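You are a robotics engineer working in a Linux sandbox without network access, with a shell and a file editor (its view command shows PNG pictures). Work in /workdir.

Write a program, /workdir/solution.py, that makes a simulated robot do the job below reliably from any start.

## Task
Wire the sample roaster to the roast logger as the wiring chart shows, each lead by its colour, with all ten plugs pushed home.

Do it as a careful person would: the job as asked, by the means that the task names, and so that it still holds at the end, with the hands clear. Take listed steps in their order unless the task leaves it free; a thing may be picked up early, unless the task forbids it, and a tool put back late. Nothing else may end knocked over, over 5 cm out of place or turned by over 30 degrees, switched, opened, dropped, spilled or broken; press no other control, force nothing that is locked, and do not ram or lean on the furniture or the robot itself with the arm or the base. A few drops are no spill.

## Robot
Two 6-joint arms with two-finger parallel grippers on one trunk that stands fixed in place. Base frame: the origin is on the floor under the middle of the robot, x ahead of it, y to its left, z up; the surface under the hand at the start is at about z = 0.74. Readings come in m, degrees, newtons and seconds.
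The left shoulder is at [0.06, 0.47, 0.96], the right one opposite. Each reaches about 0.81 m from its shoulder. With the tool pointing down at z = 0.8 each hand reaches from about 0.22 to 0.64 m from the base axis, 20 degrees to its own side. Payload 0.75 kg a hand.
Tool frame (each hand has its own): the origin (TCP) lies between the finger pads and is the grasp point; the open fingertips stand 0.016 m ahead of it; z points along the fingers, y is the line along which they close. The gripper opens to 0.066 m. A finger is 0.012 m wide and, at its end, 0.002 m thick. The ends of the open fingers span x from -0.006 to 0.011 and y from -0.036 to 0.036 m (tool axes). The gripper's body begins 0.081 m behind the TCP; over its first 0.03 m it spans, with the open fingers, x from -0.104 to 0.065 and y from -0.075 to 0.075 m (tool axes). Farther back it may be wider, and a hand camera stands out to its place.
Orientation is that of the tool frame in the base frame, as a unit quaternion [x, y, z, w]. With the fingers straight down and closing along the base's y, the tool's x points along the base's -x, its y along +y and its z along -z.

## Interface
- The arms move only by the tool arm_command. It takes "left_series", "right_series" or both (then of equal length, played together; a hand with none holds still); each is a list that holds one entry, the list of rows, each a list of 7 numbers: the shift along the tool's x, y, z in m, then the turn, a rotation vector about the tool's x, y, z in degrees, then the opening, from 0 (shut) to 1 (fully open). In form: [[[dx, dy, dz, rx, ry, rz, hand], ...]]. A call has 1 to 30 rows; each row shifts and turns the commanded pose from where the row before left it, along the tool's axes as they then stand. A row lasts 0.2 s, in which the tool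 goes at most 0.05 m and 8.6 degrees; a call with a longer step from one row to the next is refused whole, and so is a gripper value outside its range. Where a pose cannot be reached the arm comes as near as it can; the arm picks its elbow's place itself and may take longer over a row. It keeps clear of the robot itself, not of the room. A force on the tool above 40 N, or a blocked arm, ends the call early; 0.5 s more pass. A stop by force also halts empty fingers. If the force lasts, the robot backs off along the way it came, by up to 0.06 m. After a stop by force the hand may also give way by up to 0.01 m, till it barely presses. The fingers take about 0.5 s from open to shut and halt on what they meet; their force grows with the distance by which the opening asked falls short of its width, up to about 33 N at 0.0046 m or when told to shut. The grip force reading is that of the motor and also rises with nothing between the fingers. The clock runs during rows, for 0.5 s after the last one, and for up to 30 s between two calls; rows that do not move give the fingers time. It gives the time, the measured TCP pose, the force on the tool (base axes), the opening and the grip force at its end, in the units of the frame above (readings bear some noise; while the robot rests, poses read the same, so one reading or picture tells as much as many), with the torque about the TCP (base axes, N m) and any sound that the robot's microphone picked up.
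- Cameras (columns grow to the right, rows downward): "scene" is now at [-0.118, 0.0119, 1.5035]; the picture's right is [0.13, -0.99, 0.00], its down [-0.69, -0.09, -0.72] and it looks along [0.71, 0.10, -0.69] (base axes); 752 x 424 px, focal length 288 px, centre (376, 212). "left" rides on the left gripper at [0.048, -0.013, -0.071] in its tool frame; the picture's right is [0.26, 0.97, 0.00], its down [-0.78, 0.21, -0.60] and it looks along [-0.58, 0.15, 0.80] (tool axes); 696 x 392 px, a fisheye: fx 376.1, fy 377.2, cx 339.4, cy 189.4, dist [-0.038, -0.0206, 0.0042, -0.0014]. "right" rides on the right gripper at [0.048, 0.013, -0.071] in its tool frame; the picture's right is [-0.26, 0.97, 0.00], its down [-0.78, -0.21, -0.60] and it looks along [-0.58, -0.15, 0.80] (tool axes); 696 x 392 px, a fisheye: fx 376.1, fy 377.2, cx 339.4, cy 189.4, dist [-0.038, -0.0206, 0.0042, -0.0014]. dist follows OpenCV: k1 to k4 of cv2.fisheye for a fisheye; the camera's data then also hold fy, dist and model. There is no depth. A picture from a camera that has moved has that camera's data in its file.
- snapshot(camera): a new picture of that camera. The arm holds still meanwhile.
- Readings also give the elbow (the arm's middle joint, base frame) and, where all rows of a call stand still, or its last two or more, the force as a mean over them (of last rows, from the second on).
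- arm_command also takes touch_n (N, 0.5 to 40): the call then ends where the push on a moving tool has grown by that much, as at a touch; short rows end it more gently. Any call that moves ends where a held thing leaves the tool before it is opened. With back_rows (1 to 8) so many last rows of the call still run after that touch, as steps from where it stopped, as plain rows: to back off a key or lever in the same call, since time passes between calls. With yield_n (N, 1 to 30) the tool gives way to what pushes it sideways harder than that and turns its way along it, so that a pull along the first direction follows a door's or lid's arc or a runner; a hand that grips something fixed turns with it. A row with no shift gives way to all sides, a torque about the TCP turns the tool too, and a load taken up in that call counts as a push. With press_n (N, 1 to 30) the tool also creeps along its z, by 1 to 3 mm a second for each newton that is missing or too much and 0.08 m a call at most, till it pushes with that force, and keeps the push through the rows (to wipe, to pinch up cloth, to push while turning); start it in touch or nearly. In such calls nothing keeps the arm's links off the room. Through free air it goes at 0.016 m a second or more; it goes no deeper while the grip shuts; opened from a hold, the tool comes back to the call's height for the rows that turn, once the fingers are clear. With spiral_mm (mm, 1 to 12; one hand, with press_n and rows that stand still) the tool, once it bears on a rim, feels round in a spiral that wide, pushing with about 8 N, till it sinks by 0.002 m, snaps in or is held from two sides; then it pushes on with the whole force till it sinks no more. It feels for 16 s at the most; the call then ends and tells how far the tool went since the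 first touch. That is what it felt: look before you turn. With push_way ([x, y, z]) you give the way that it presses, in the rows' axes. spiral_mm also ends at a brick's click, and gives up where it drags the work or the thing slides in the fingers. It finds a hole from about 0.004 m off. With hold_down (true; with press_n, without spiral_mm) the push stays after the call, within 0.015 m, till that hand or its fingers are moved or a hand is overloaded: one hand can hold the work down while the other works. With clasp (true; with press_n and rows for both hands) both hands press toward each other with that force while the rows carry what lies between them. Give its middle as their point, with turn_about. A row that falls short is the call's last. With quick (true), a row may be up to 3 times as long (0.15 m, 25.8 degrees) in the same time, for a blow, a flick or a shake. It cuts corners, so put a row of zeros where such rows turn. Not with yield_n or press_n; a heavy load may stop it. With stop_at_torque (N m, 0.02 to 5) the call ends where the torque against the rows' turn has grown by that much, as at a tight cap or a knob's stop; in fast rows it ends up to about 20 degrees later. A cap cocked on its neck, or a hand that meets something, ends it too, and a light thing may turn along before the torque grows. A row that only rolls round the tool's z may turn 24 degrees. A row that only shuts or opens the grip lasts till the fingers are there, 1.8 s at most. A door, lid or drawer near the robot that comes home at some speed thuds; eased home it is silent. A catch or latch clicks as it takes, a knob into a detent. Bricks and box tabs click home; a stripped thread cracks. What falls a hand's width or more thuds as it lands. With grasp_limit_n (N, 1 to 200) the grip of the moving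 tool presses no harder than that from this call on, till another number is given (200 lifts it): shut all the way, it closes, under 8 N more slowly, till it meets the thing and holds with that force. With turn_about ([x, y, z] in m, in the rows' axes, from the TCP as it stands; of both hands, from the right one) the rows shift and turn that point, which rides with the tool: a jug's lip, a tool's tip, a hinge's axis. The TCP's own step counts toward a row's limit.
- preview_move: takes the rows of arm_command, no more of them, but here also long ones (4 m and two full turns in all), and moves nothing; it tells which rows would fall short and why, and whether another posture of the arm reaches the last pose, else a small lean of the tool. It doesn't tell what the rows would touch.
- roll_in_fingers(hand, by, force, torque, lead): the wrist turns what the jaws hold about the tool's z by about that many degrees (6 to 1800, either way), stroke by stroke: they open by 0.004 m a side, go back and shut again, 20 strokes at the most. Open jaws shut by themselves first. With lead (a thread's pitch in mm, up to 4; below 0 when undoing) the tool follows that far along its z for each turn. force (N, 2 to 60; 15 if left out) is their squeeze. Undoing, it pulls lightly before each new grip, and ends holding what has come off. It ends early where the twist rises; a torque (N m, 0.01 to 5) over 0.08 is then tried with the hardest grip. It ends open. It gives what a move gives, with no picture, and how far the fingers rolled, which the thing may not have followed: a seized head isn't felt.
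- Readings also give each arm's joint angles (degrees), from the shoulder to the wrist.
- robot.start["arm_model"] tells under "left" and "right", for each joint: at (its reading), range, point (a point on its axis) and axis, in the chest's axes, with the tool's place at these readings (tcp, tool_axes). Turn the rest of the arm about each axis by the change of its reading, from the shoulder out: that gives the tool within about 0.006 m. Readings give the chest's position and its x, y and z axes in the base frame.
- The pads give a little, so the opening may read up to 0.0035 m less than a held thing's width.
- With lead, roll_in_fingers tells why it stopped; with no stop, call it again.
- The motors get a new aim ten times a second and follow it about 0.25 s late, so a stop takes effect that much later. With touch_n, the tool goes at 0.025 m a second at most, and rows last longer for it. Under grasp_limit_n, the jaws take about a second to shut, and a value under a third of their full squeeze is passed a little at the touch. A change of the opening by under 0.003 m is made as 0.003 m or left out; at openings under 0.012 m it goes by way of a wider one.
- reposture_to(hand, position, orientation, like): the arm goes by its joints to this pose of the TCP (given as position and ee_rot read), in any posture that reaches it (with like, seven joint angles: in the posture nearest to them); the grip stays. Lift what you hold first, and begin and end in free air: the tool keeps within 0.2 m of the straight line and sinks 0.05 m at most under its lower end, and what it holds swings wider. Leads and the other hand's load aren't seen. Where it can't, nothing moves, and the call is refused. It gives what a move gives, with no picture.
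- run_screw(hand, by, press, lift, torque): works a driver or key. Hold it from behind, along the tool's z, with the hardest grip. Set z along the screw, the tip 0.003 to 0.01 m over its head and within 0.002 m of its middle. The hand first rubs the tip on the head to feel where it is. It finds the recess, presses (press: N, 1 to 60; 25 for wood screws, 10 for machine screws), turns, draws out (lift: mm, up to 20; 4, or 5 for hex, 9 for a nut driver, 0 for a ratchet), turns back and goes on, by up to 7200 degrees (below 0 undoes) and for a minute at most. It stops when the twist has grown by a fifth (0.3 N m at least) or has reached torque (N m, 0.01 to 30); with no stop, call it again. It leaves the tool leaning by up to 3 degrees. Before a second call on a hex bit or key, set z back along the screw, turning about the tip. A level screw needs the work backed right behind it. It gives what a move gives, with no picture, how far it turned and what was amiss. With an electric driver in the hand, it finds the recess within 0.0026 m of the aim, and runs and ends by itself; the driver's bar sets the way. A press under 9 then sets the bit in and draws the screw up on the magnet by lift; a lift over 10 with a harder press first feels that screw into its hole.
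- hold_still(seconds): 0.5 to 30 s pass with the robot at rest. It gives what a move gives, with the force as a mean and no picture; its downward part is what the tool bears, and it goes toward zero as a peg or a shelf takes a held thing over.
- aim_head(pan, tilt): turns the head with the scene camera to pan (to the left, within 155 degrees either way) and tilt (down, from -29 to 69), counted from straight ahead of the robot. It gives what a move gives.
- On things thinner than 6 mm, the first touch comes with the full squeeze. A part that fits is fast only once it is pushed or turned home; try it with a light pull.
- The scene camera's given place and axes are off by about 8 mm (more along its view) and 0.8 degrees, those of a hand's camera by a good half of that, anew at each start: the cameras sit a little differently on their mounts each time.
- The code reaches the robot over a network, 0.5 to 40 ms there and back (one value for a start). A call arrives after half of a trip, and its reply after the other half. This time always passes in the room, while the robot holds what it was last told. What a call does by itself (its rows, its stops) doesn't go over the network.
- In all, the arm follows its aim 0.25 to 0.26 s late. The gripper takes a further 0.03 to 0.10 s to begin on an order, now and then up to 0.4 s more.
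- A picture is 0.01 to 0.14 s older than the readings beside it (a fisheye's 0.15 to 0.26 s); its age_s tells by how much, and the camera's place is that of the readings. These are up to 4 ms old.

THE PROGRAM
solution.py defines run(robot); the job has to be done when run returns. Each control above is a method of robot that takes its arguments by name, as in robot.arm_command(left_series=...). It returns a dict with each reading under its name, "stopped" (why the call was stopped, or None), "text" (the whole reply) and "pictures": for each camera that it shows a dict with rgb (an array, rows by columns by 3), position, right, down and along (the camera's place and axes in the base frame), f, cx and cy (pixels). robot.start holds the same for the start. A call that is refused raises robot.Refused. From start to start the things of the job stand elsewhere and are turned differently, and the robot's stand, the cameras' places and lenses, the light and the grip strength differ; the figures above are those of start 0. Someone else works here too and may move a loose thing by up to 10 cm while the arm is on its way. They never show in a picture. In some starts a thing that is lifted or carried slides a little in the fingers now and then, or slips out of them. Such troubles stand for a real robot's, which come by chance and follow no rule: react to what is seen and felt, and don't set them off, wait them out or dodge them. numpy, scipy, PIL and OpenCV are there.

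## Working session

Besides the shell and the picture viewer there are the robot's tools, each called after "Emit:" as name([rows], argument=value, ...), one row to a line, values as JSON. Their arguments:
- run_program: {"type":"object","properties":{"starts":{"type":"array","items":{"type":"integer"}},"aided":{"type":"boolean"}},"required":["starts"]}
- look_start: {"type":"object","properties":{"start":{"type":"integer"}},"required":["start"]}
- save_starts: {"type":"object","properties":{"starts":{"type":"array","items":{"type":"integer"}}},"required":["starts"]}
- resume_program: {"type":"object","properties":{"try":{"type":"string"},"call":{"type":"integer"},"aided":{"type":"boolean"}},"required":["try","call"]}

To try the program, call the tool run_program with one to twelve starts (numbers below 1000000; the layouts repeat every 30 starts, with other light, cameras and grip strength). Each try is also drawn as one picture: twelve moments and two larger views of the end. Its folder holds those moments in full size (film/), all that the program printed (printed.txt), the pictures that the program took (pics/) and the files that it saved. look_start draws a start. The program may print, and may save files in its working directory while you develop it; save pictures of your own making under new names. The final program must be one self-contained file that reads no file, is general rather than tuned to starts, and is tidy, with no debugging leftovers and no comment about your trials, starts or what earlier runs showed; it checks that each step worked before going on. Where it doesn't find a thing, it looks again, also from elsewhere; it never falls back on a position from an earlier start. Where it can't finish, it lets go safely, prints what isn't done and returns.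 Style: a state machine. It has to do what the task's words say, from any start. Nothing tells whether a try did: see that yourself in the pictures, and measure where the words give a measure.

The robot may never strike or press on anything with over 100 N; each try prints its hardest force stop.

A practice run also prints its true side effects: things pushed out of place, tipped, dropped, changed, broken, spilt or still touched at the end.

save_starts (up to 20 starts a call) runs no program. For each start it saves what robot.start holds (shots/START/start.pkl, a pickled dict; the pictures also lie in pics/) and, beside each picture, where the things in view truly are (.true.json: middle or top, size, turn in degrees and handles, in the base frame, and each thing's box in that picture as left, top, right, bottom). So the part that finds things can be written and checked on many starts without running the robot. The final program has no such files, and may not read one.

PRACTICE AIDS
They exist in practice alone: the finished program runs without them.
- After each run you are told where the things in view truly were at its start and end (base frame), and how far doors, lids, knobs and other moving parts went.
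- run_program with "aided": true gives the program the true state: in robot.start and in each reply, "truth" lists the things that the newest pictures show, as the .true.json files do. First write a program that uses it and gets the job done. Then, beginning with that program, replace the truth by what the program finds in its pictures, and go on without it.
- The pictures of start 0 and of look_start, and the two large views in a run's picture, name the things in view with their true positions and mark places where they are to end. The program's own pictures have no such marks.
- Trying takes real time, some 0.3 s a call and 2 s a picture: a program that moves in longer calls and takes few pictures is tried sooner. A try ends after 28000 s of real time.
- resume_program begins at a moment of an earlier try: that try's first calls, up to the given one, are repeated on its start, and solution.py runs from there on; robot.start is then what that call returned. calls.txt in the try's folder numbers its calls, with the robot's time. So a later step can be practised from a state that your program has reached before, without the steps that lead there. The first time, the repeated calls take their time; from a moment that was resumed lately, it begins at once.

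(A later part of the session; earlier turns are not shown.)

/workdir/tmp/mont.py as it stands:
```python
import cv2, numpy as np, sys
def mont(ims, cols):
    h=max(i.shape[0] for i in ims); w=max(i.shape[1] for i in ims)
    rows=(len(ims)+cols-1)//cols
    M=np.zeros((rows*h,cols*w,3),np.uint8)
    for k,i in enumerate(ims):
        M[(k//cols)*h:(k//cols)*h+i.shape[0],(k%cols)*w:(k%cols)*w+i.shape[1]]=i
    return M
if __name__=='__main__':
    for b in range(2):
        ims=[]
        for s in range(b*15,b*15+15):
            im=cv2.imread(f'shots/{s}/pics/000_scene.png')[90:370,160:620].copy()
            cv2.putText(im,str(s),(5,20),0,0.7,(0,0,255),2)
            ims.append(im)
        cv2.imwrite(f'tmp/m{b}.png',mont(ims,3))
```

```bash
cd /workdir && cat src/p8_job.py tmp/dev.py tmp/full.py tmp/cals.py tmp/lib.py tmp/view.py tmp/sum.sh
```

```text
# ---------------------------------------------------------------- the job

MOST_TRIES = 10
# Where to aim the pin, in mm from the socket's middle as it is seen: there first, then in rings round it.
AIMS = [(0, 0), (0, -0.8), (0, 0.6)] + [(radius * np.sin(angle), -radius * np.cos(angle))
                                       for radius, count in ((1.4, 6), (2.6, 10))
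                                       for angle in np.arange(count) * 2 * np.pi / count]


class Job:
    """The state machine: each state is a method that checks its own outcome and returns the next state."""

    def __init__(self, robot):
        self.robot = robot
        self.arms = {"roaster": Arm(robot, "left"), "logger": Arm(robot, "right")}
        self.room = Room({})
        self.scene = self.scene_eye = None
        self.arm = self.end = self.plug = self.grip = self.line = None
        self.relaying, self.aims, self.empty, self.inspections = False, [], [], 0

    def run(self):
        state = self.find_devices
        while state:
            try:
                state = state()
            except (Trouble, self.robot.Refused) as trouble:
                print(f"{state.__name__}: {trouble}")
                state = self.recover if self.end and state != self.recover else self.finish

    def park(self):
        for arm in self.arms.values():
            rest = Pose(hand_axes(0, 0), [0.27, arm.sign * 0.47, 1.03])
            if arm.hand().gap(rest)[0] > 0.05:
                travel(arm, rest, self.room)

    def view_scene(self):
        self.scene = Picture(self.robot.snapshot(camera="scene")["pictures"]["scene"])

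    def find_devices(self):
        self.park()
        for pan, tilt in ((3, 50), (3, 42), (18, 50), (-12, 50)):
            self.robot.aim_head(pan=pan, tilt=tilt)
            self.view_scene()
            self.room.frames = find_devices(self.scene) or {}
            if self.room.frames:
                return self.calibrate
        raise Trouble("the roaster and the logger were not found")

    def calibrate(self):
        rough = dict(self.room.frames)
        for name, arm in self.arms.items():
            calibrate(arm, name, self.room)
            self.park()
        self.scene_eye = correct_scene_eye(self.scene, rough, self.room.frames)
        return self.read_chart

    def read_chart(self):
        for row, (colour, socket) in enumerate(zip(COLOURS, (1, 2, 0, 4, 3))):
            self.room.ends += [End(colour, "roaster", row), End(colour, "logger", socket)]
        return self.survey

    def survey(self):
        """Find the loose plugs and choose the next: a begun lead first, then what lies nearest to the devices."""
        self.park()
        ends = [end for end in self.room.ends if not end.seated and end.tries < MOST_TRIES]
        if not ends:
            return self.inspect
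        self.view_scene()
        found, choices = survey_bench(self.scene, self.scene_eye, self.room, {end.colour for end in ends}), []
        for end in ends:
            begun = any(other.seated and other.colour == end.colour for other in self.room.ends)
            plugs = [plug for score, plug in found[end.colour] if score > 0.35 and not any(
                colour == end.colour and np.linalg.norm(plug.p - place) < 15 * MM for colour, place in self.empty)]
            own_side = [plug for plug in plugs if (plug.p[1] - self.room.middle[1]) * self.arms[end.device].sign > 0]
            for plug in (plugs if begun else own_side or plugs)[:1]:
                distance = min(np.linalg.norm(plug.p - self.room.socket(other).p) for other in self.room.ends)
                choices.append(((end.tries // 3, not (begun or own_side), not begun, distance), end, plug))
        _, self.end, self.plug = min(choices, key=lambda choice: choice[0], default=(None, ends[0], None))
        self.arm = self.arms[self.end.device]
        self.end.tries += 1
        return self.locate if self.plug else self.search

    def search(self):
        """Go over the bench with the hand cameras for a plug that the scene camera does not show."""
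        middle, own = self.room.middle, self.arm
        for self.arm in sorted(self.arms.values(), key=lambda arm: arm is not own):
            for y, x in itertools.product((0.06, 0.24, 0.42), (middle[0] - 0.08, middle[0] - 0.24)):
                spot = np.array([x, middle[1] + self.arm.sign * y, PLUG_Z])
                try:
                    picture = look_at(self.arm, self.room, spot, hand_axes(0, 20 * DEG), 0.25)
                except Trouble:
                    continue
                self.plug = seek_plug(self.arm, picture, self.end.colour, spot, self.room)
                if self.plug:
                    return self.locate
            self.park()
        self.end.tries += 3
        raise Trouble(f"{self.end} was not found")

    def choose_arm(self):
        """The socket's own arm, if it can take the plug straight there; else an arm that can move the plug."""
        own = self.arms[self.end.device]
        for arm, end in [(own, self.end), *((arm, None) for arm in sorted(self.arms.values(), key=lambda a: a is not own))]:
            self.grip = choose_grip(arm, self.plug, self.room, end)
            if self.grip:
                if arm is not self.arm:
                    self.park()
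                self.arm, self.relaying, arm.opening = arm, end is None, self.grip.opening
                return
        raise Trouble(f"{self.end} is out of reach")

    def locate(self):
        """Look at the plug with the hand that is to take it."""
        self.choose_arm()
        arm, guess = self.arm, self.plug
        for axes in (hand_axes(guess.yaw, self.grip.tilt, self.grip.lean), hand_axes(guess.yaw / 3, 5 * DEG)):
            self.plug = seek_plug(arm, look_at(arm, self.room, guess.p, axes), self.end.colour, guess.p, self.room)
            if self.plug:
                self.choose_arm()
                return self.grasp if self.arm is arm else self.locate
        self.empty.append((self.end.colour, guess.p))
        raise Trouble(f"{self.end} is not where it seemed to be")

    def grasp(self):
        arm, grip = self.arm, self.grip
        travel(arm, backed(grip_pose(self.plug, grip.tilt, grip.lean), 0.03), self.room, rest=2)
        plug, _ = sight_plug(arm, arm.look(), self.end.colour, self.plug)
        if plug is None:
            raise Trouble(f"{self.end} has moved")
        close_on(arm, grip_pose(plug, grip.tilt, grip.lean), level(plug.p, plug.yaw))
        self.empty = []
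        ways = (arm.plan([pose], step=0.012) for pose in (arm.hand().shifted(UP * 0.05), backed(arm.hand(), 0.035)))
        arm.run(next(filter(None, ways), None), rest=2)
        self.check_hold(arm.look())
        return self.set_down if self.relaying else self.carry

    def check_hold(self, picture):
        """Make sure that the plug is still in the fingers, and see how it lies in them now."""
        if not holds_plug(self.arm):
            raise Trouble(f"{self.end} slipped out")
        self.arm.held = sight_held(self.arm, picture, self.end.colour) or self.arm.held

    def set_down(self):
        """Lay the plug where it can be taken better."""
        arm = self.arm
        spot = choose_spot(arm, self.arms[self.end.device], self.room, self.end, self.scene, self.scene_eye)
        if spot is None:
            raise Trouble(f"there is no place for {self.end}")
        travel(arm, spot.shifted(UP * 0.04) @ arm.held.inv(), self.room, step=0.03)
        lay_down(arm, spot)
        let_go(arm)
        return self.survey

    def carry(self):
        arm = self.arm
        self.line = push_line(arm, self.room, self.end, arm.held)
        if self.line is None:
            return self.set_down
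        before = (self.line @ Pose(p=[-0.085, 0, 0])).shifted(UP * 0.025)
        travel(arm, before @ arm.held.inv(), self.room, rest=2, step=0.03)
        self.check_hold(arm.look())
        self.aims, arm.snapped = list(AIMS), False
        return self.line_up

    def line_up(self):
        """Bring the pin close to the socket and see where the two truly are."""
        arm, end, tip = self.arm, self.end, pin_tip(self.arm.held, self.end.colour)
        arm.go(self.line @ Pose(p=[-0.038, 0, 0]) @ tip.inv(), step=0.007)
        arm.creep(self.line, tip, -0.014, 2 * MM, touch=0)
        arm.send([np.zeros(6)])
        picture = arm.look()
        self.check_hold(picture)
        plugs = [arm.hand() @ arm.held] + [self.room.socket(other) @ Pose(p=[-PLUG_NOSE, 0, 0])
                                           for other in self.room.ends if other.seated]
        frames = self.room.frames
        frames[end.device] = sight_front(arm, picture, end.device, frames[end.device], plugs) or frames[end.device]
        self.line = Pose(self.line.R, self.room.socket(end).p)
        return self.insert

    def insert(self):
        """Feel the pin into the socket and push it home; from the rim, draw back for another aim."""
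        arm, tip = self.arm, pin_tip(self.arm.held, self.end.colour)
        line = self.line.shifted(np.r_[0, self.aims.pop(0)] * MM)
        off = arm.creep(line, tip, 6 * MM, 1.5 * MM, touch=-3 * MM)
        if off.p[0] > -3 * MM and (press(arm, line, tip) > ENTERED or arm.snapped):
            self.end.roll = turn_vector(self.room.socket(self.end).R.T @ line.R)[0]
            return self.release
        arm.relax()
        arm.go(arm.hand().shifted(-line.R[:, 0] * 0.05), step=0.007, rest=2)
        self.check_hold(arm.look())
        return self.line_up if self.aims else self.set_down

    def release(self):
        arm, end = self.arm, self.end
        let_go(arm)
        self.plug = sight_seated(arm, arm.look(), self.room, end)
        end.seated = arm.snapped
        if end.seated or self.plug is None:
            return self.survey
        return self.push_again

    def push_again(self):
        """Take a plug anew that sits in its socket but is not home, and push it on."""
        arm, end = self.arm, self.end
        end.tries += 1
        held = grip_pose(level([0, 0, 0]), 34 * DEG, 0).inv() @ Pose(p=[MM, 0, 0])
        hand = self.plug @ held.inv()
        travel(arm, backed(hand, 0.03), self.room)
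        close_on(arm, hand, self.plug)
        press(arm, Pose(self.plug.R, self.room.socket(end).p), pin_tip(arm.held, end.colour))
        if end.tries >= MOST_TRIES and not arm.snapped:
            let_go(arm)
            return self.survey
        return self.release

    def inspect(self):
        return self.finish

    def recover(self):
        """After a mishap: put down what is held, free the hand and start over with a look at the bench."""
        arm = self.arm
        if arm.held is not None and holds_plug(arm):
            try:
                arm.relax()
                return self.set_down()
            except Trouble as trouble:
                print(f"recover: {trouble}")
        if arm.hand().p[2] < TABLE_Z + 0.12 or arm.opening == 0:
            let_go(arm)
        return self.survey

    def finish(self):
        left = [str(end) for end in self.room.ends if not end.seated]
        print("All ten plugs are home." if self.room.ends and not left else f"Not done: {', '.join(left) or 'all'}.")


def run(robot):
    Job(robot).run()
import pickle,time
LOG=[]; TRACE=[]
np.set_printoptions(suppress=True, linewidth=170, precision=1)
def desc(p): return 'None' if p is None else '%s %s'%(p.p*1000,Rotation.from_matrix(p.R).as_euler('xyz',degrees=True))
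class Spy:
    def __init__(s, robot):
        s.r=robot; s.start=robot.start; s.Refused=robot.Refused; s.last=robot.start; s.n=0; s.truth=robot.start.get('truth'); s.job=None
    def __getattr__(s, name):
        f=getattr(s.r,name)
        def g(**k):
            r=f(**k); s.n+=1
            if r.get('truth'): s.truth=r['truth']
            if 'time' in r: s.last=r
            if name=='arm_command':
                x=[l for l in r['text'].split('\n') if l.startswith(('heard','stopped')) or 'short by' in l]
                if x: say('      TEXT',s.n,[l[:110] for l in x])
            if name=='snapshot':
                J=s.job; P=lambda p:None if p is None else (p.R,p.p)
                a={a.side:a for a in J.arms.values()}.get(k['camera']) if J else None
                LOG.append(dict(n=s.n,cam=k['camera'],pic=r['pictures'][k['camera']],truth=r.get('truth'),read={a:b for a,b in s.last.items() if a not in('pictures','truth')},
                    state=getattr(J,'state',''),end=J and J.end and (J.end.colour,J.end.device,J.end.socket),held=a and P(a.held),grey=a and a.light and (a.light.grey,a.light.ceiling),plug=J and P(J.plug),
                    frames=J and {k:P(v) for k,v in J.room.frames.items()},ends=J and [(e.colour,e.device,e.socket,e.seated,e.roll) for e in J.room.ends]))
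            return r
        return g
NOTES=[]
def say(*a):
    NOTES.append(' '.join(map(str,a)))
def dump(robot):
    pickle.dump(dict(log=LOG,start=robot.start),open('log.pkl','wb')); open('notes.txt','w').write('\n'.join(NOTES)+'\n')
def cal_key(robot):
    j=robot.start['pictures']['scene']; return '%.3f %.3f %.3f'%tuple(j['position'])+' %.1f'%j['f']
def spy_on(name,show,owner=None):
    f=getattr(owner,name) if owner else globals()[name]
    def g(*a,**k):
        n=len(SHARES); r=f(*a,**k); say('    ',name,show(r,*a,**k),'#%d'%(len(LOG)-1),*['%.2f'%v for v in SHARES[n:n+6]]); return r
    setattr(owner,name,g) if owner else globals().__setitem__(name,g)
SHARES=[]; STATS=dict(pecks=0,snaps=0,relays=0,troubles=0,again=0)
def instrument(robot):
    global fit_outline,calibrate
    fo=fit_outline
    def fit_outline(*a,**k):
        r=fo(*a,**k); SHARES.append(r[1]); return r
    nudge=Arm.nudge
    def nudge2(s,*a,**k):
        r=nudge(s,*a,**k); TRACE.append((s.hand(),s.force)); return r
    Arm.nudge=nudge2
    def tr(goal,tip,last=8,force=False):
        out=' '.join('(%.1f %.1f %.1f%s)'%(*((goal.inv()@h@tip).p*1000),' %.0fN'%np.linalg.norm(f) if force else '') for h,f in TRACE[-last:]); n=len(TRACE); TRACE.clear(); return '%d: %s'%(n,out)
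    spy_on('creep',lambda r,s,goal,tip,end,*a,**k:tr(goal,tip,10 if end>0.004 else 3),Arm)
    spy_on('press',lambda r,a,line,tip:tr(line,tip,20,True)+' q %s'%(a.q/DEG).round())
    spy_on('seek_plug',lambda r,*a,**k:desc(r))
    spy_on('sight_plug',lambda r,*a,**k:desc(r[0]))
    spy_on('sight_held',lambda r,*a,**k:desc(r))
    spy_on('sight_front',lambda r,*a,**k:r and r.p*1000)
    spy_on('sight_seated',lambda r,a,p,room,end:r and desc(room.socket(end).inv()@r))
    spy_on('choose_spot',lambda r,*a,**k:desc(r))
    spy_on('close_on',lambda r,a,*b:'%.4f %s'%(a.width,desc(a.held)))
    cal=calibrate
    def calibrate(a,name,room):
        if USE_CACHE and cal_key(robot) in CALS:
            Z,F,E=CALS[cal_key(robot)]; P=lambda v:Pose(np.array(v[0]),v[1])
            a.zero=np.array(Z[name][0]); a.mount=P(Z[name][1:]); room.frames[name]=P(F[name]); return
        C=cal(a,name,room); say('    ',name,[len(v[2]) for v in C.views],'rms %.2f'%C.misses(C.x).std(),C.device.p*1000,'%.1f'%(C.device.yaw/DEG),a.zero/DEG)
    for name in [n for n in vars(Job) if n in STATES]:
        def wrap_state(f,name):
            def g(s):
                s.state=name; say(robot.n,name,s.end or '')
                try: r=f(s)
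                except Trouble as t: say('  TROUBLE',t); STATS['troubles']+=1; raise
                if name=='survey' and s.plug: say('    ->',s.end,desc(s.plug))
                if name=='locate': say('    grip',s.arm.side,s.relaying,round(s.grip.tilt/DEG),round(s.grip.lean/DEG),s.grip.opening)
                if name=='calibrate': pickle.dump(({k:(a.zero,a.mount.R,a.mount.p) for k,a in s.arms.items()},{k:(v.R,v.p) for k,v in s.room.frames.items()},(s.scene_eye.R,s.scene_eye.p)),open('cal.pkl','wb'))
                for k,n in (('pecks','insert'),('relays','set_down'),('again','push_again')): STATS[k]+=name==n
                return r
            g.__name__=name; return g
        setattr(Job,name,wrap_state(getattr(Job,name),name))
STATES='find_devices calibrate read_chart survey search locate grasp set_down carry line_up insert release push_again inspect recover finish'.split()
USE_CACHE=True
def dev_run(robot,tweak=None):
    robot=Spy(robot); instrument(robot); J=Job(robot); robot.job=J
    if tweak: tweak(J)
    try: J.run()
    finally:
        dump(robot); STATS['snaps']=sum(e.seated for e in J.room.ends); print(STATS)
def run(robot): dev_run(robot)
import glob,pickle,json,os,numpy as np
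C={}
def plain(x):
    if isinstance(x,dict): return {k:plain(v) for k,v in x.items()}
    if isinstance(x,(tuple,list)): return [plain(v) for v in x]
    return np.round(x,7).tolist()
for f in sorted(glob.glob('/workdir/runs/*/cal.pkl')):
    j=json.load(open(os.path.dirname(f)+'/pics/000_scene.json'))
    C['%.3f %.3f %.3f'%tuple(j['position'])+' %.1f'%j['f']]=plain(pickle.load(open(f,'rb')))
print('CALS=',C)
import sys,pickle,glob,os
sys.path.insert(0,'/workdir/tmp')
for _f in sorted(glob.glob('/workdir/src/p*.py')): exec(open(_f).read())
from mont import mont
from plot import plot
np.set_printoptions(suppress=True, linewidth=170, precision=2)
def load(run): return pickle.load(open(f'/workdir/runs/{run}/log.pkl','rb'))
def bgr(x): return np.ascontiguousarray(np.clip(x,0,255).astype(np.uint8)[...,::-1]) if x.ndim==3 else cv2.cvtColor(np.clip(x,0,255).astype(np.uint8),cv2.COLOR_GRAY2BGR)
def save(im,n='a'): cv2.imwrite(f'/workdir/tmp/{n}.png',im)
S14=[1,3,5,8,10,13,16,19,22,24,27,29]
CALS={}; exec(open('/workdir/tmp/dev.py').read())
class Fake:
    def __init__(s,D): s.start=D['start']
def draw(im,p,eye,bodies,sc,col=(0,0,255),sp=4):
    for b in bodies:
        P,N=outline(p,eye,b,sp)
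        for u in p.project(eye,P):
            cv2.circle(im,tuple(np.round(((u+.5)*sc-.5)*16).astype(int).tolist()),12,col,-1,cv2.LINE_AA,4)
def big(p,sc,gamma=1): return cv2.resize(bgr(255*(p.rgb/255)**gamma),None,fx=sc,fy=sc,interpolation=cv2.INTER_CUBIC)
def around(im,u,sc,w,h,flip=True):
    c=cv2.getRectSubPix(im,(int(w*sc),int(h*sc)),(float(int(u[0]*sc)),float(int(u[1]*sc))))
    return np.ascontiguousarray(c[::-1,::-1]) if flip else c
import json
def pic(path):
    d=json.load(open(path.replace('.png','.json'))); d['rgb']=cv2.imread(path)[...,::-1]; return Picture(d)
def arms(run):
    D=load(run); A,F,E=pickle.load(open(f'/workdir/runs/{run}/cal.pkl','rb')); out={}
    for name,side in (('roaster','left'),('logger','right')):
        a=Arm(Fake(D),side); a.zero=A[name][0]; a.mount=Pose(*A[name][1:]); out[side]=a
    def at(i):
        l=D['log'][i]; a=out.get(l['cam'])
        if a: a.read(l['read'])
        return a,Picture(l['pic'])
    return D,at,{k:Pose(*v) for k,v in F.items()},Pose(*E)
def replay(run):
    """at(i) -> arm, picture, room, log entry as they were at picture i"""
    D,at0,F,E=arms(run)
    def at(i):
        a,p=at0(i); l=D['log'][i]; P=lambda v:None if v is None else Pose(*v)
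        room=Room({k:P(v) for k,v in l['frames'].items()},[End(*e) for e in l['ends']])
        if a: a.held=P(l['held']); a.light=mklight(l['grey'])
        l['guess']=P(l['plug']); return a,p,room,l
    return D,at,E

def mklight(g):
    if g is None: return None
    L=Light.__new__(Light); L.grey,L.ceiling=g if isinstance(g,tuple) else (g,(250 if g.max()>80 else 98)/g.max()); return L
import sys,pickle,cv2,numpy as np
sys.path.insert(0,'/workdir/tmp')
from mont import mont
L=pickle.load(open(sys.argv[1]+'/log.pkl','rb'))['log']
idx=[int(i) for i in sys.argv[2].split(',')]
crop=[int(v) for v in sys.argv[3].split(',')] if len(sys.argv)>3 else None
sc=float(sys.argv[4]) if len(sys.argv)>4 else 1
cols=int(sys.argv[5]) if len(sys.argv)>5 else 2
ims=[]
for i in idx:
    im=L[i]['pic']['rgb'][...,::-1]
    if L[i]['cam']!='scene': im=im[::-1,::-1]
    if crop: im=im[crop[1]:crop[3],crop[0]:crop[2]]
    im=cv2.resize(np.ascontiguousarray(im),None,fx=sc,fy=sc,interpolation=cv2.INTER_CUBIC)
    cv2.putText(im,str(i),(5,20),0,0.7,(0,0,255),2); ims.append(im)
cv2.imwrite('/workdir/tmp/a.png',mont(ims,cols))
#!/bin/bash
# short account of a run
for r in "$@"; do echo "== $r"; cut -c1-${W:-200} /workdir/runs/$r/notes.txt | grep "TROUBLE\|rms\|True\|_held None\|front None\|seated None\|stopped\|short by\|choose_spot\|push_again" ; done
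```

View /workdir/start0/pics/000_scene.png

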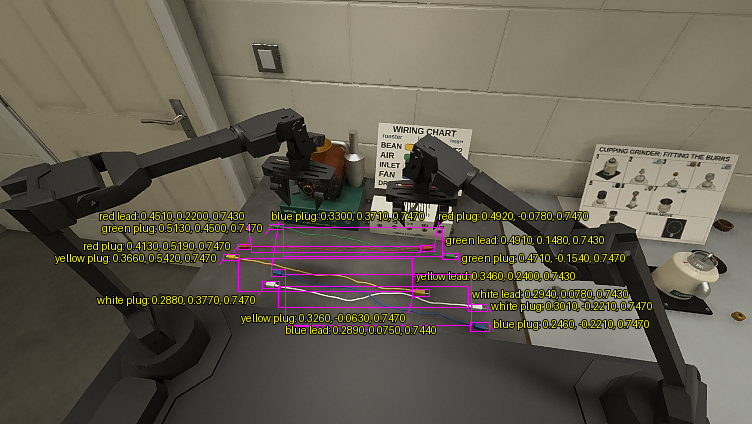

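```bash
cd /workdir && ls runs/024_start0 runs/024_start0/film; head -c 5000 runs/024_start12/notes.txt; cat tmp/an44.py
```

```text
runs/024_start0:
cal.pkl
calls.txt
film
film.png
log.pkl
notes.txt
pics
printed.txt
solution.py

runs/024_start0/film:
00_0s.png
01_48s.png
02_84s.png
03_136s.png
04_199s.png
05_264s.png
06_385s.png
07_478s.png
08_563s.png
09_664s.png
10_766s.png
11_899s.png
0 find_devices 
4 calibrate 
     roaster [5, 5, 5, 4, 4, 4, 3] rms 0.24 [533.  183.3 782.5] -0.9 [-0.1  0.2 -0.2  3.8 -0.5  2.6]
     logger [5, 4, 4, 4, 3, 4, 3] rms 0.20 [ 526.1 -111.6  782.5] 0.2 [-0.   0.1  0.3  1.1  1.8 -2.4]
48 read_chart 
48 survey 
    -> the green plug for AIR [510.  279.8 747. ] [  0.   0. 100.]
49 locate the green plug for AIR
     sight_plug [509.3 277.6 746.5] [-1.5  2.2 86.4] #23 1.00 0.98
     sight_plug None #23 0.35 0.35
     sight_plug [509.3 277.6 746.5] [-1.5  2.2 86.4] #23 1.00 0.98
     sight_plug None #23 0.00 0.69
     sight_plug None #23 0.35 0.35
     seek_plug [509.3 277.6 746.5] [-1.5  2.2 86.4] #23 1.00 0.98 0.35 0.35 1.00 0.98
    grip left False 32 -24 0.025
51 grasp the green plug for AIR
     sight_plug [509.  278.4 745.5] [-1.7  2.  86.2] #24 1.00 1.00
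     creep 9: (-2.9 0.6 0.6) (-1.5 0.0 0.0) (-1.5 -0.1 -0.1) #24
  TROUBLE the fingers shut at 15 mm
64 recover the green plug for AIR
67 survey the green plug for AIR
    -> the green plug for AIR [512.  279.8 747. ] [ 0.  0. 85.]
69 locate the green plug for AIR
     sight_plug [509.2 277.4 746.5] [-1.4  2.6 84. ] #26 0.98 0.96
     sight_plug None #26 0.37 0.37
     sight_plug [509.2 277.4 746.5] [-1.4  2.6 84. ] #26 0.98 0.96
     sight_plug None #26 0.37 0.37
     seek_plug [509.2 277.4 746.5] [-1.4  2.6 84. ] #26 0.98 0.96 0.37 0.37 0.98 0.96
    grip left False 32 -24 0.025
71 grasp the green plug for AIR
     sight_plug [509.2 278.3 745.5] [-1.5  2.1 84.5] #27 1.00 1.00
     creep 11: (-3.0 0.3 0.3) (-1.9 0.6 -0.0) (-1.9 0.5 -0.1) #27
  TROUBLE the fingers shut at 16 mm
86 recover the green plug for AIR
89 survey the green plug for AIR
    -> the green plug for AIR [512.  279.8 747. ] [ 0.  0. 80.]
91 locate the green plug for AIR
     sight_plug [507.7 277.3 746.5] [-1.2  2.7 82.9] #29 0.98 0.98
     sight_plug None #29 0.38 0.38
     sight_plug [507.7 277.3 746.5] [-1.2  2.7 82.9] #29 0.98 0.98
     sight_plug None #29 0.38 0.38
     seek_plug [507.7 277.3 746.5] [-1.2  2.7 82.9] #29 0.98 0.98 0.38 0.38 0.98 0.98
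    grip left False 32 -24 0.025
93 grasp the green plug for AIR
     sight_plug [508.  278.3 745.6] [-1.9  2.2 83.9] #30 0.99 0.98
     creep 11: (-2.3 0.6 0.6) (-1.5 0.8 0.5) (-1.5 0.5 0.3) #30
  TROUBLE the fingers shut at 16 mm
108 recover the green plug for AIR
111 survey the green plug for AIR
    -> the red plug for DRUM [466.  201.8 747. ] [ 0.  0. 90.]
113 locate the red plug for DRUM
     sight_plug [461.8 197.3 746.5] [-2.2  2.4 90.3] #32 1.00 1.00
     sight_plug None #32 0.33 0.33
     sight_plug [461.8 197.2 746.5] [-2.3  2.4 90.4] #32 1.00 1.00
     sight_plug None #32 0.33 0.33
     seek_plug [461.8 197.3 746.5] [-2.2  2.4 90.3] #32 1.00 1.00 0.33 0.33 1.00 1.00
    grip left False 32 -12 0.025
115 grasp the red plug for DRUM
     sight_plug [461.9 199.4 744.8] [-0.8  1.6 91.2] #33 1.00 1.00
     creep 5: (-17.4 -1.1 1.2) (-16.7 -0.8 0.3) (-17.0 -0.9 1.4) #33
  TROUBLE the fingers shut at 0 mm
124 recover the red plug for DRUM
127 survey the red plug for DRUM
    -> the red plug for DRUM [466.  201.8 747. ] [ 0.  0. 85.]
129 locate the red plug for DRUM
     sight_plug [461.9 197.1 746.5] [-1.4  2.7 90.2] #35 1.00 1.00
     sight_plug None #35 0.33 0.33
     sight_plug [461.9 197.1 746.5] [-1.4  2.7 90.2] #35 1.00 1.00
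     sight_plug None #35 0.33 0.33
     sight_plug None #35 0.00 0.38
     seek_plug [461.9 197.1 746.5] [-1.4  2.7 90.2] #35 1.00 1.00 0.33 0.33 1.00 1.00
    grip left False 32 -12 0.025
131 grasp the red plug for DRUM
     sight_plug [461.6 199.4 744.9] [-0.6  1.4 91.3] #36 1.00 1.00
     creep 10: (-2.0 0.2 -0.1) (-0.6 -0.5 -0.1) (-0.6 -0.4 -0.1) #36
     close_on 0.0132 [ 1.1 -0.  12.4] [180.  -32.1 180. ] #36
     sight_held [-0.6  0.5 13.2] [-179.2  -31.4 -179.1] #37 1.00
147 carry the red plug for DRUM
     sight_held [-0.6  0.4 12.9] [-179.5  -32.6 -179.4] #38 0.99
149 line_up the red plug for DRUM
     creep 12: (-18.5 0.0 -0.0) (-16.4 0.3 -0.2) (-14.2 0.4 -0.3) #38
     sight_held [-0.4  0.3 12.6] [-179.4  -32.2 -179.5] #39 1.00
     sight_front [532.9 183.7 781.9] #39 0.86
164 insert the red plug for DRUM
     creep 13: (-9.5 0.2 0.3) (-6.8 -0.9 0.9) (-5.7 0.6 0.4) (-3.3 1.1 -0.6) (-2.2 -0.1 0.1) (-1.0 -0.3 0.2) (0.9 0.5 -0.5) (0.9 -0.5 -0.1) (1.2 -0.7 -0.3) (1.5 -0.9 -0.5) #39
      TEXT 181 ['heard: snap']
     press 5: (2.8 -0.4 -0.2 13N) (5.4 -0.8 -0.2 22N) (6.2 -1.0 -0.4 30N) (10.3 -0.8 -0.2 18N) (10.5 -1.0 -0.4 29N) q [ 48.  47.  74. -40.  42.  69.] #39
182 release the red plug for DRUM
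     sight_seated [-13.8  -0.   -0.3] [ 0.5  0.6 -0.2] #40 1.00 1.00 0.48
186 survey the red plug for DRUM
    -> the red plug for M1 [ 484.  -379.9  747. ] [  0.   0. -85.]
188 locate the red plug for M1
     sight_plug [ 493.4 -381.5  746.4] [ -0.1   1.9 -86.6] #42 1.00 1.00
     sight_plug None #42 0.38 0.38
     sight_plug [ 493.4 -381.5  746.4] [ -0.1   1.9 -86.6] #42 1.00 1.00
     sight_plug None #42 0.00 0.35
     sight_plug None #42 0.00 0.33
     sefrom lib import *
D,at,E=replay('024_start1')
i=[k for k,l in enumerate(D['log']) if l['state']=='survey'][0]
_,p,room,l=at(i); a=at([k for k,l in enumerate(D['log']) if l['cam']=='left'][0])[0]; a.read(l['read'])
g=level([0.418,0.1795,PLUG_Z],95*DEG); end=End('red','roaster',4)
gr=choose_grip(a,g,room,end); print(gr,choose_grip(a,g,room)); a.opening=gr.opening
axes=hand_axes(g.yaw,gr.tilt,gr.lean); reach=g.p-a.chain.points[0]; easy=Pose(hand_axes(np.arctan2(reach[1], reach[0]), 15 * DEG))
print(a.q/DEG)
for part in (0,.25,.5,.75,1):
    h=viewpoint(a,g.p,Pose(axes).toward(easy,part).R,0.2,19*DEG); q=a.solve(h); print(part,desc(h),None if q is None else q/DEG,room.clearance(h,a.opening))
    if q is not None: print('   ',np.array([room.clearance(a.hand(q),a.opening)*1000 for q in a.sweep([h])]))
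print(choose_grip(a,level([0.436,0.156,PLUG_Z],109*DEG),room))
# friction share
TF=np.array([0.44,2.0,0.97,0.16,0.12,0.16])
D,at,E=replay('024_start12'); a,p,room,l=at(63)
for dy in (0,0.1,-0.1):
  for tilt in (26,32,38,44,50,56):
    held=grip_pose(level([0,0,PLUG_Z]),tilt*DEG,0).inv()@level([0,0,PLUG_Z]); o=[]
    for roll in (-16,-8,0,8,16,24,32):
        q=a.solve(room.socket(End('white','logger',0)).shifted([0,dy,0])@Pose(turn([roll*DEG,0,0]),[-0.017,0,0])@held.inv())
        if q is None: o.append('   -    '); continue
        J=a.chain.jacobian(q+a.zero)[1]; qd=np.linalg.solve(J,[1,0,0,0,0,0]); f=np.linalg.solve(J.T,TF*np.sign(qd))[:3]
        o.append('%2.0f(%2.0f,%2.0f)'%(np.linalg.norm(f+[15,0,0]),q[2]/DEG,q[4]/DEG))
    print(dy,tilt,*o)
```

```bash
cd /workdir && for r in 024_start0 024_start1 024_start12 024_start13; do echo == $r; tail -3 runs/$r/printed.txt | cut -c1-300; grep -n "press \|_seated\|push_again\|stopped\|set_down\|TROUBLE" runs/$r/notes.txt | sed -E 's/\(([-0-9.]+) [-0-9.]+ [-0-9.]+ ([0-9]+)N\)/\1:\2/g' | cut -c1-220 | grep -v "_seated \[-1[34]" ; done
```

```text
== 024_start0
grasp: the fingers shut at 15 mm
All ten plugs are home.
{'pecks': 10, 'snaps': 10, 'relays': 0, 'troubles': 5, 'again': 0}
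29:     press 5: 4.9:22 5.2:22 6.9:25 12.1:24 12.3:39 q [ 46.  51.  61. -16.  52.  54.] #23
55:     press 5: 2.2:10 4.6:20 6.4:21 10.4:26 10.7:38 q [ 40.  38.  94. -45.  36.  78.] #30
72:  TROUBLE the fingers shut at 15 mm
86:  TROUBLE the fingers shut at 15 mm
102:  TROUBLE the fingers shut at 15 mm
128:      TEXT 266 ['stopped in row 2 (right hand): the force on the tool passed its limit at 40 N (the readings are from after the']
129:     press 6: 6.1:12 9.6:22 11.1:25 12.1:34 15.8:34 15.4:8 q [ 51.  58.  50. -25.  55.  62.] #46
156:      TEXT 323 ['stopped in row 2 (left hand): the force on the tool passed its limit at 40 N (the readings are from after the ']
157:     press 5: 5.1:18 5.9:21 9.5:17 11.1:32 10.7:4 q [ 38.  36.  98. -50.  39.  77.] #53
183:     press 5: 3.9:16 5.9:16 7.3:18 11.1:21 11.5:35 q [ 45.  44.  80. -35.  39.  71.] #60
209:     press 5: 4.8:13 8.6:14 10.6:23 14.9:27 15.2:33 q [ 22.  29. 113. -64.  33.  75.] #67
236:      TEXT 498 ['stopped in row 2 (right hand): the force on the tool passed its limit at 40 N (the readings are from after the']
237:     press 6: 3.6:27 6.8:16 9.5:26 11.2:34 15.5:35 15.1:7 q [ 51.  60.  48. -19.  42.  67.] #74
239:     sight_seated [-12.8  -0.5   0.1] [17.4 -1.   0.4] #75 1.00 1.00 0.41
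260:     press 6: 3.8:12 7.6:15 8.8:21 13.5:18 14.1:27 14.2:34 q [ 32.  32. 106. -56.  33.  79.] #81
285:      TEXT 617 ['stopped in row 2 (right hand): the force on the tool passed its limit at 40 N (the readings are from after the']
286:     press 7: 4.6:23 5.5:24 9.5:21 11.2:34 12.0:36 15.7:33 15.6:8 q [ 53.  66.  39. -19.  37.  72.] #88
288:     sight_seated [-12.9  -0.7   0. ] [27.5 -0.1  0.9] #89 0.79 0.82 0.49
301:  TROUBLE the fingers shut at 18 mm
316:  TROUBLE the fingers shut at 15 mm
342:     press 6: 8.6:11 10.2:17 11.7:19 15.3:18 16.1:30 16.3:37 q [  3.  28. 117.  87.  24. -62.] #101
344:     sight_seated [-12.8  -1.1   0.2] [-29.6   1.4  -0.1] #102 1.00 0.95 0.49
== 024_start1
locate: the red plug for DRUM is out of reach
Not done: the red plug for DRUM.
{'pecks': 9, 'snaps': 9, 'relays': 0, 'troubles': 15, 'again': 0}
9:  TROUBLE the left arm has no clear way
14:  TROUBLE the left arm has no clear way
19:  TROUBLE the left arm has no clear way
34:  TROUBLE the fingers shut at 15 mm
49:  TROUBLE the fingers shut at 15 mm
75:     press 5: 3.0:15 4.9:18 6.9:21 10.0:28 10.2:37 q [ 33.  29. 104. -24.  38.  53.] #31
101:     press 6: 8.5:14 9.2:17 9.6:23 11.3:28 14.9:25 15.0:30 q [ 46.  36.  96. -43.  35.  80.] #38
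128:     press 5: 8.0:14 9.4:17 10.6:26 14.4:23 14.6:33 q [ 41.  31. 104. -41.  35.  75.] #45
142:  TROUBLE the yellow plug for T2 has moved
167:     press 6: 5.3:16 9.0:16 10.3:24 11.1:27 15.0:22 15.2:34 q [ 47.  36.  97. -45.  40.  82.] #55
194:     press 5: 7.0:10 9.1:18 10.0:24 14.5:21 14.7:29 q [ 44.  34. 101. -50.  38.  81.] #62
217:     press 6: 4.4:13 7.9:12 9.0:21 10.1:26 14.2:20 14.4:30 q [ 51.  41.  86. -41.  40.  81.] #69
240:     press 6: 3.3:13 7.5:14 9.0:21 10.3:28 14.2:27 14.4:36 q [ 49.  38.  92. -40.  36.  84.] #76
265:     press 5: 2.0:20 3.9:23 6.1:29 10.4:25 10.6:33 q [ 54.  48.  72. -37.  47.  78.] #83
280:  TROUBLE the fingers shut at 16 mm
294:  TROUBLE the fingers shut at 15 mm
319:     press 5: 4.7:12 6.2:17 10.1:17 10.9:27 11.0:31 q [ 33.  26. 116. -56.  33.  79.] #96
325:  TROUBLE the red plug for DRUM is out of reach
330:  TROUBLE the red plug for DRUM is out of reach
335:  TROUBLE the red plug for DRUM is out of reach
340:  TROUBLE the red plug for DRUM is out of reach
345:  TROUBLE the red plug for DRUM is out of reach
350:  TROUBLE the red plug for DRUM is out of reach
355:  TROUBLE the red plug for DRUM is out of reach
== 024_start12
grasp: the fingers shut at 0 mm
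All ten plugs are home.
{'pecks': 10, 'snaps': 10, 'relays': 1, 'troubles': 5, 'again': 2}
19:  TROUBLE the fingers shut at 15 mm
33:  TROUBLE the fingers shut at 16 mm
47:  TROUBLE the fingers shut at 16 mm
61:  TROUBLE the fingers shut at 0 mm
87:     press 5: 2.8:13 5.4:22 6.2:30 10.3:18 10.5:29 q [ 48.  47.  74. -40.  42.  69.] #39
114:     press 4: 5.5:16 6.9:19 11.4:19 11.6:32 q [ 44.  41.  86. -43.  40.  73.] #46
116:     sight_seated [-12.9  -0.2  -0.2] [-8.7  1.  -0.6] #47 1.00 1.00 0.48
140:      TEXT 300 ['stopped in row 2 (right hand): the force on the tool passed its limit at 40 N (the readings are from after the']
141:     press 6: 4.6:17 8.2:18 10.0:29 13.6:24 14.6:35 14.9:9 q [ 43.  47.  70. -19.  48.  55.] #53
153:  TROUBLE the fingers shut at 0 mm
174:      TEXT 374 ['stopped in row 2 (right hand): the force on the tool passed its limit at 40 N (the readings are from after the']
175:     press 5: 4.7:11 8.6:26 10.0:31 10.7:39 10.5:8 q [ 54.  58.  49. -31.  55.  69.] #63
177:     sight_seated [-17.3  -0.1  -0.3] [-2.   0.8 -0.1] #64 1.00 1.00 1.00
178:378 push_again the white plug for T1
181:      TEXT 395 ['stopped in row 2 (right hand): the force on the tool passed its limit at 40 N (the readings are from after the']
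182:     press 5: 10.8:6 10.7:24 10.9:25 10.9:26 10.9:3 q [ 54.  60.  48. -35.  56.  71.] #64
184:     sight_seated [-17.6   0.   -0.3] [-1.9  1.1 -0.1] #65 0.95 0.93 0.93
185:399 push_again the white plug for T1
188:      TEXT 419 ['heard: snap', 'stopped in row 2 (right hand): the force on the tool passed its limit at 40 N (the readings are from after the']
189:     press 7: 10.4:20 10.5:20 10.7:29 10.8:37 11.0:29 11.3:29 14.7:4 q [ 54.  60.  48. -35.  55.  71.] #65
213:      TEXT 480 ['stopped in row 2 (left hand): the force on the tool passed its limit at 40 N (the readings are from after the ']
214:     press 6: 7.5:14 9.2:23 9.5:23 13.1:19 14.1:32 14.1:4 q [ 42.  39.  90. -47.  39.  68.] #72
241:      TEXT 540 ['stopped in row 2 (right hand): the force on the tool passed its limit at 40 N (the readings are from after the']
242:     press 6: 6.2:14 10.1:24 11.1:29 15.2:23 15.8:35 15.7:3 q [ 50.  50.  67. -35.  44.  73.] #79
267:     press 5: 8.1:12 9.3:18 9.9:22 14.4:18 14.9:28 q [ 34.  33. 103. -59.  37.  69.] #86
292:     press 4: 6.3:21 7.5:25 11.5:26 11.6:37 q [ 39.  37.  94. -45.  36.  72.] #93
294:     sight_seated [-12.3   0.4  -0.4] [-8.2  0.3 -0.7] #94 1.00 1.00 0.46
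317:     press 5: 3.4:25 5.4:22 9.0:19 9.9:32 10.1:35 q [ 44.  42.  86. -45.  35.  72.] #100
334:744 set_down the green plug for AIR
358:     press 5: 8.1:14 9.5:19 10.8:22 14.8:23 15.0:34 q [ 37.  35. 100. -54.  33.  71.] #111
== 024_start13
grasp: the fingers shut at 15 mm
All ten plugs are home.
{'pecks': 10, 'snaps': 10, 'relays': 0, 'troubles': 4, 'again': 0}
27:     press 5: 7.5:13 9.3:22 12.6:20 14.2:24 14.4:36 q [ 38.  38.  92. -39.  33.  63.] #20
52:     press 5: 4.3:20 8.3:19 9.7:32 14.3:27 14.7:34 q [ 53.  58.  52. -32.  50.  64.] #27
54:     sight_seated [-12.5  -0.2  -0.1] [ 2.   0.7 -0.2] #28 0.98 0.95 0.37
68:  TROUBLE the fingers shut at 0 mm
94:      TEXT 228 ['stopped in row 2 (right hand): the force on the tool passed its limit at 40 N (the readings are from after the']
95:     press 10: 4.3:15 7.2:15 8.8:26 9.9:33 10.1:34 11.6:29 17.2:34 18.6:38 22.2:35 24.5:6 q [ 46.  43.  82. -40.  35.  69.] #37
111:  TROUBLE the fingers shut at 15 mm
127:  TROUBLE the fingers shut at 15 mm
153:     press 5: 8.4:15 10.0:14 12.3:18 15.4:28 15.4:35 q [ 36.  35.  97. -50.  36.  67.] #50
155:     sight_seated [-12.9  -0.2  -0.7] [7.7 1.3 0.1] #51 0.98 0.97 0.41
180:     press 5: 3.4:17 5.1:19 6.4:29 10.6:22 10.7:37 q [ 43.  40.  87. -41.  38.  64.] #57
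204:     press 6: 3.8:19 4.9:20 6.6:27 9.9:22 10.8:34 10.9:36 q [ 49.  48.  76. -47.  42.  76.] #64
228:     press 6: 4.1:20 5.3:24 6.7:29 10.1:21 10.9:34 10.9:39 q [ 43.  42.  84. -41.  38.  68.] #71
241:  TROUBLE the fingers shut at 15 mm
266:      TEXT 597 ['stopped in row 2 (right hand): the force on the tool passed its limit at 40 N (the readings are from after the']
267:     press 8: 5.1:19 6.2:22 7.2:26 11.3:27 12.8:33 14.3:32 17.2:33 19.6:2 q [ 39.  36.  95. -45.  34.  65.] #81
293:     press 5: 8.6:13 9.5:18 11.2:19 15.3:25 15.5:34 q [ 33.  34. 102. -58.  38.  69.] #88
295:     sight_seated [-12.9  -0.2  -0.3] [16.2  0.4  1.1] #89 1.00 1.00 0.51
319:      TEXT 718 ['stopped in row 2 (right hand): the force on the tool passed its limit at 40 N (the readings are from after the']
320:     press 6: 5.0:21 7.9:18 9.8:26 11.3:32 15.0:29 14.8:7 q [ 50.  50.  68. -33.  43.  64.] #95
```

```bash
cd /workdir && grep -h "grip " runs/024_start*/notes.txt | sort | uniq -c | sort -rn | head -30; python3 tmp/view.py runs/024_start0 0,1,2,8,9,10,11,12 0,0,752,424 1 2
```

```text
     15     grip right False 32 0 0.025
     13     grip left False 32 0 0.025
      6     grip left False 32 -24 0.025
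      5     grip right False 32 -24 0.025
      3     grip left False 26 -24 0.02
      2     grip right False 32 12 0.025
      2     grip right False 20 24 0.025
      2     grip left False 32 -12 0.025
      2     grip left False 26 -24 0.025
      1     grip right False 32 -6 0.025
      1     grip right False 26 18 0.025
      1     grip right False 20 24 0.02
      1     grip right False 20 0 0.025
      1     grip left True -12 -12 0.025
      1     grip left False 32 6 0.025
      1     grip left False 32 12 0.025
      1     grip left False 32 -6 0.025
      1     grip left False 32 -18 0.02
```

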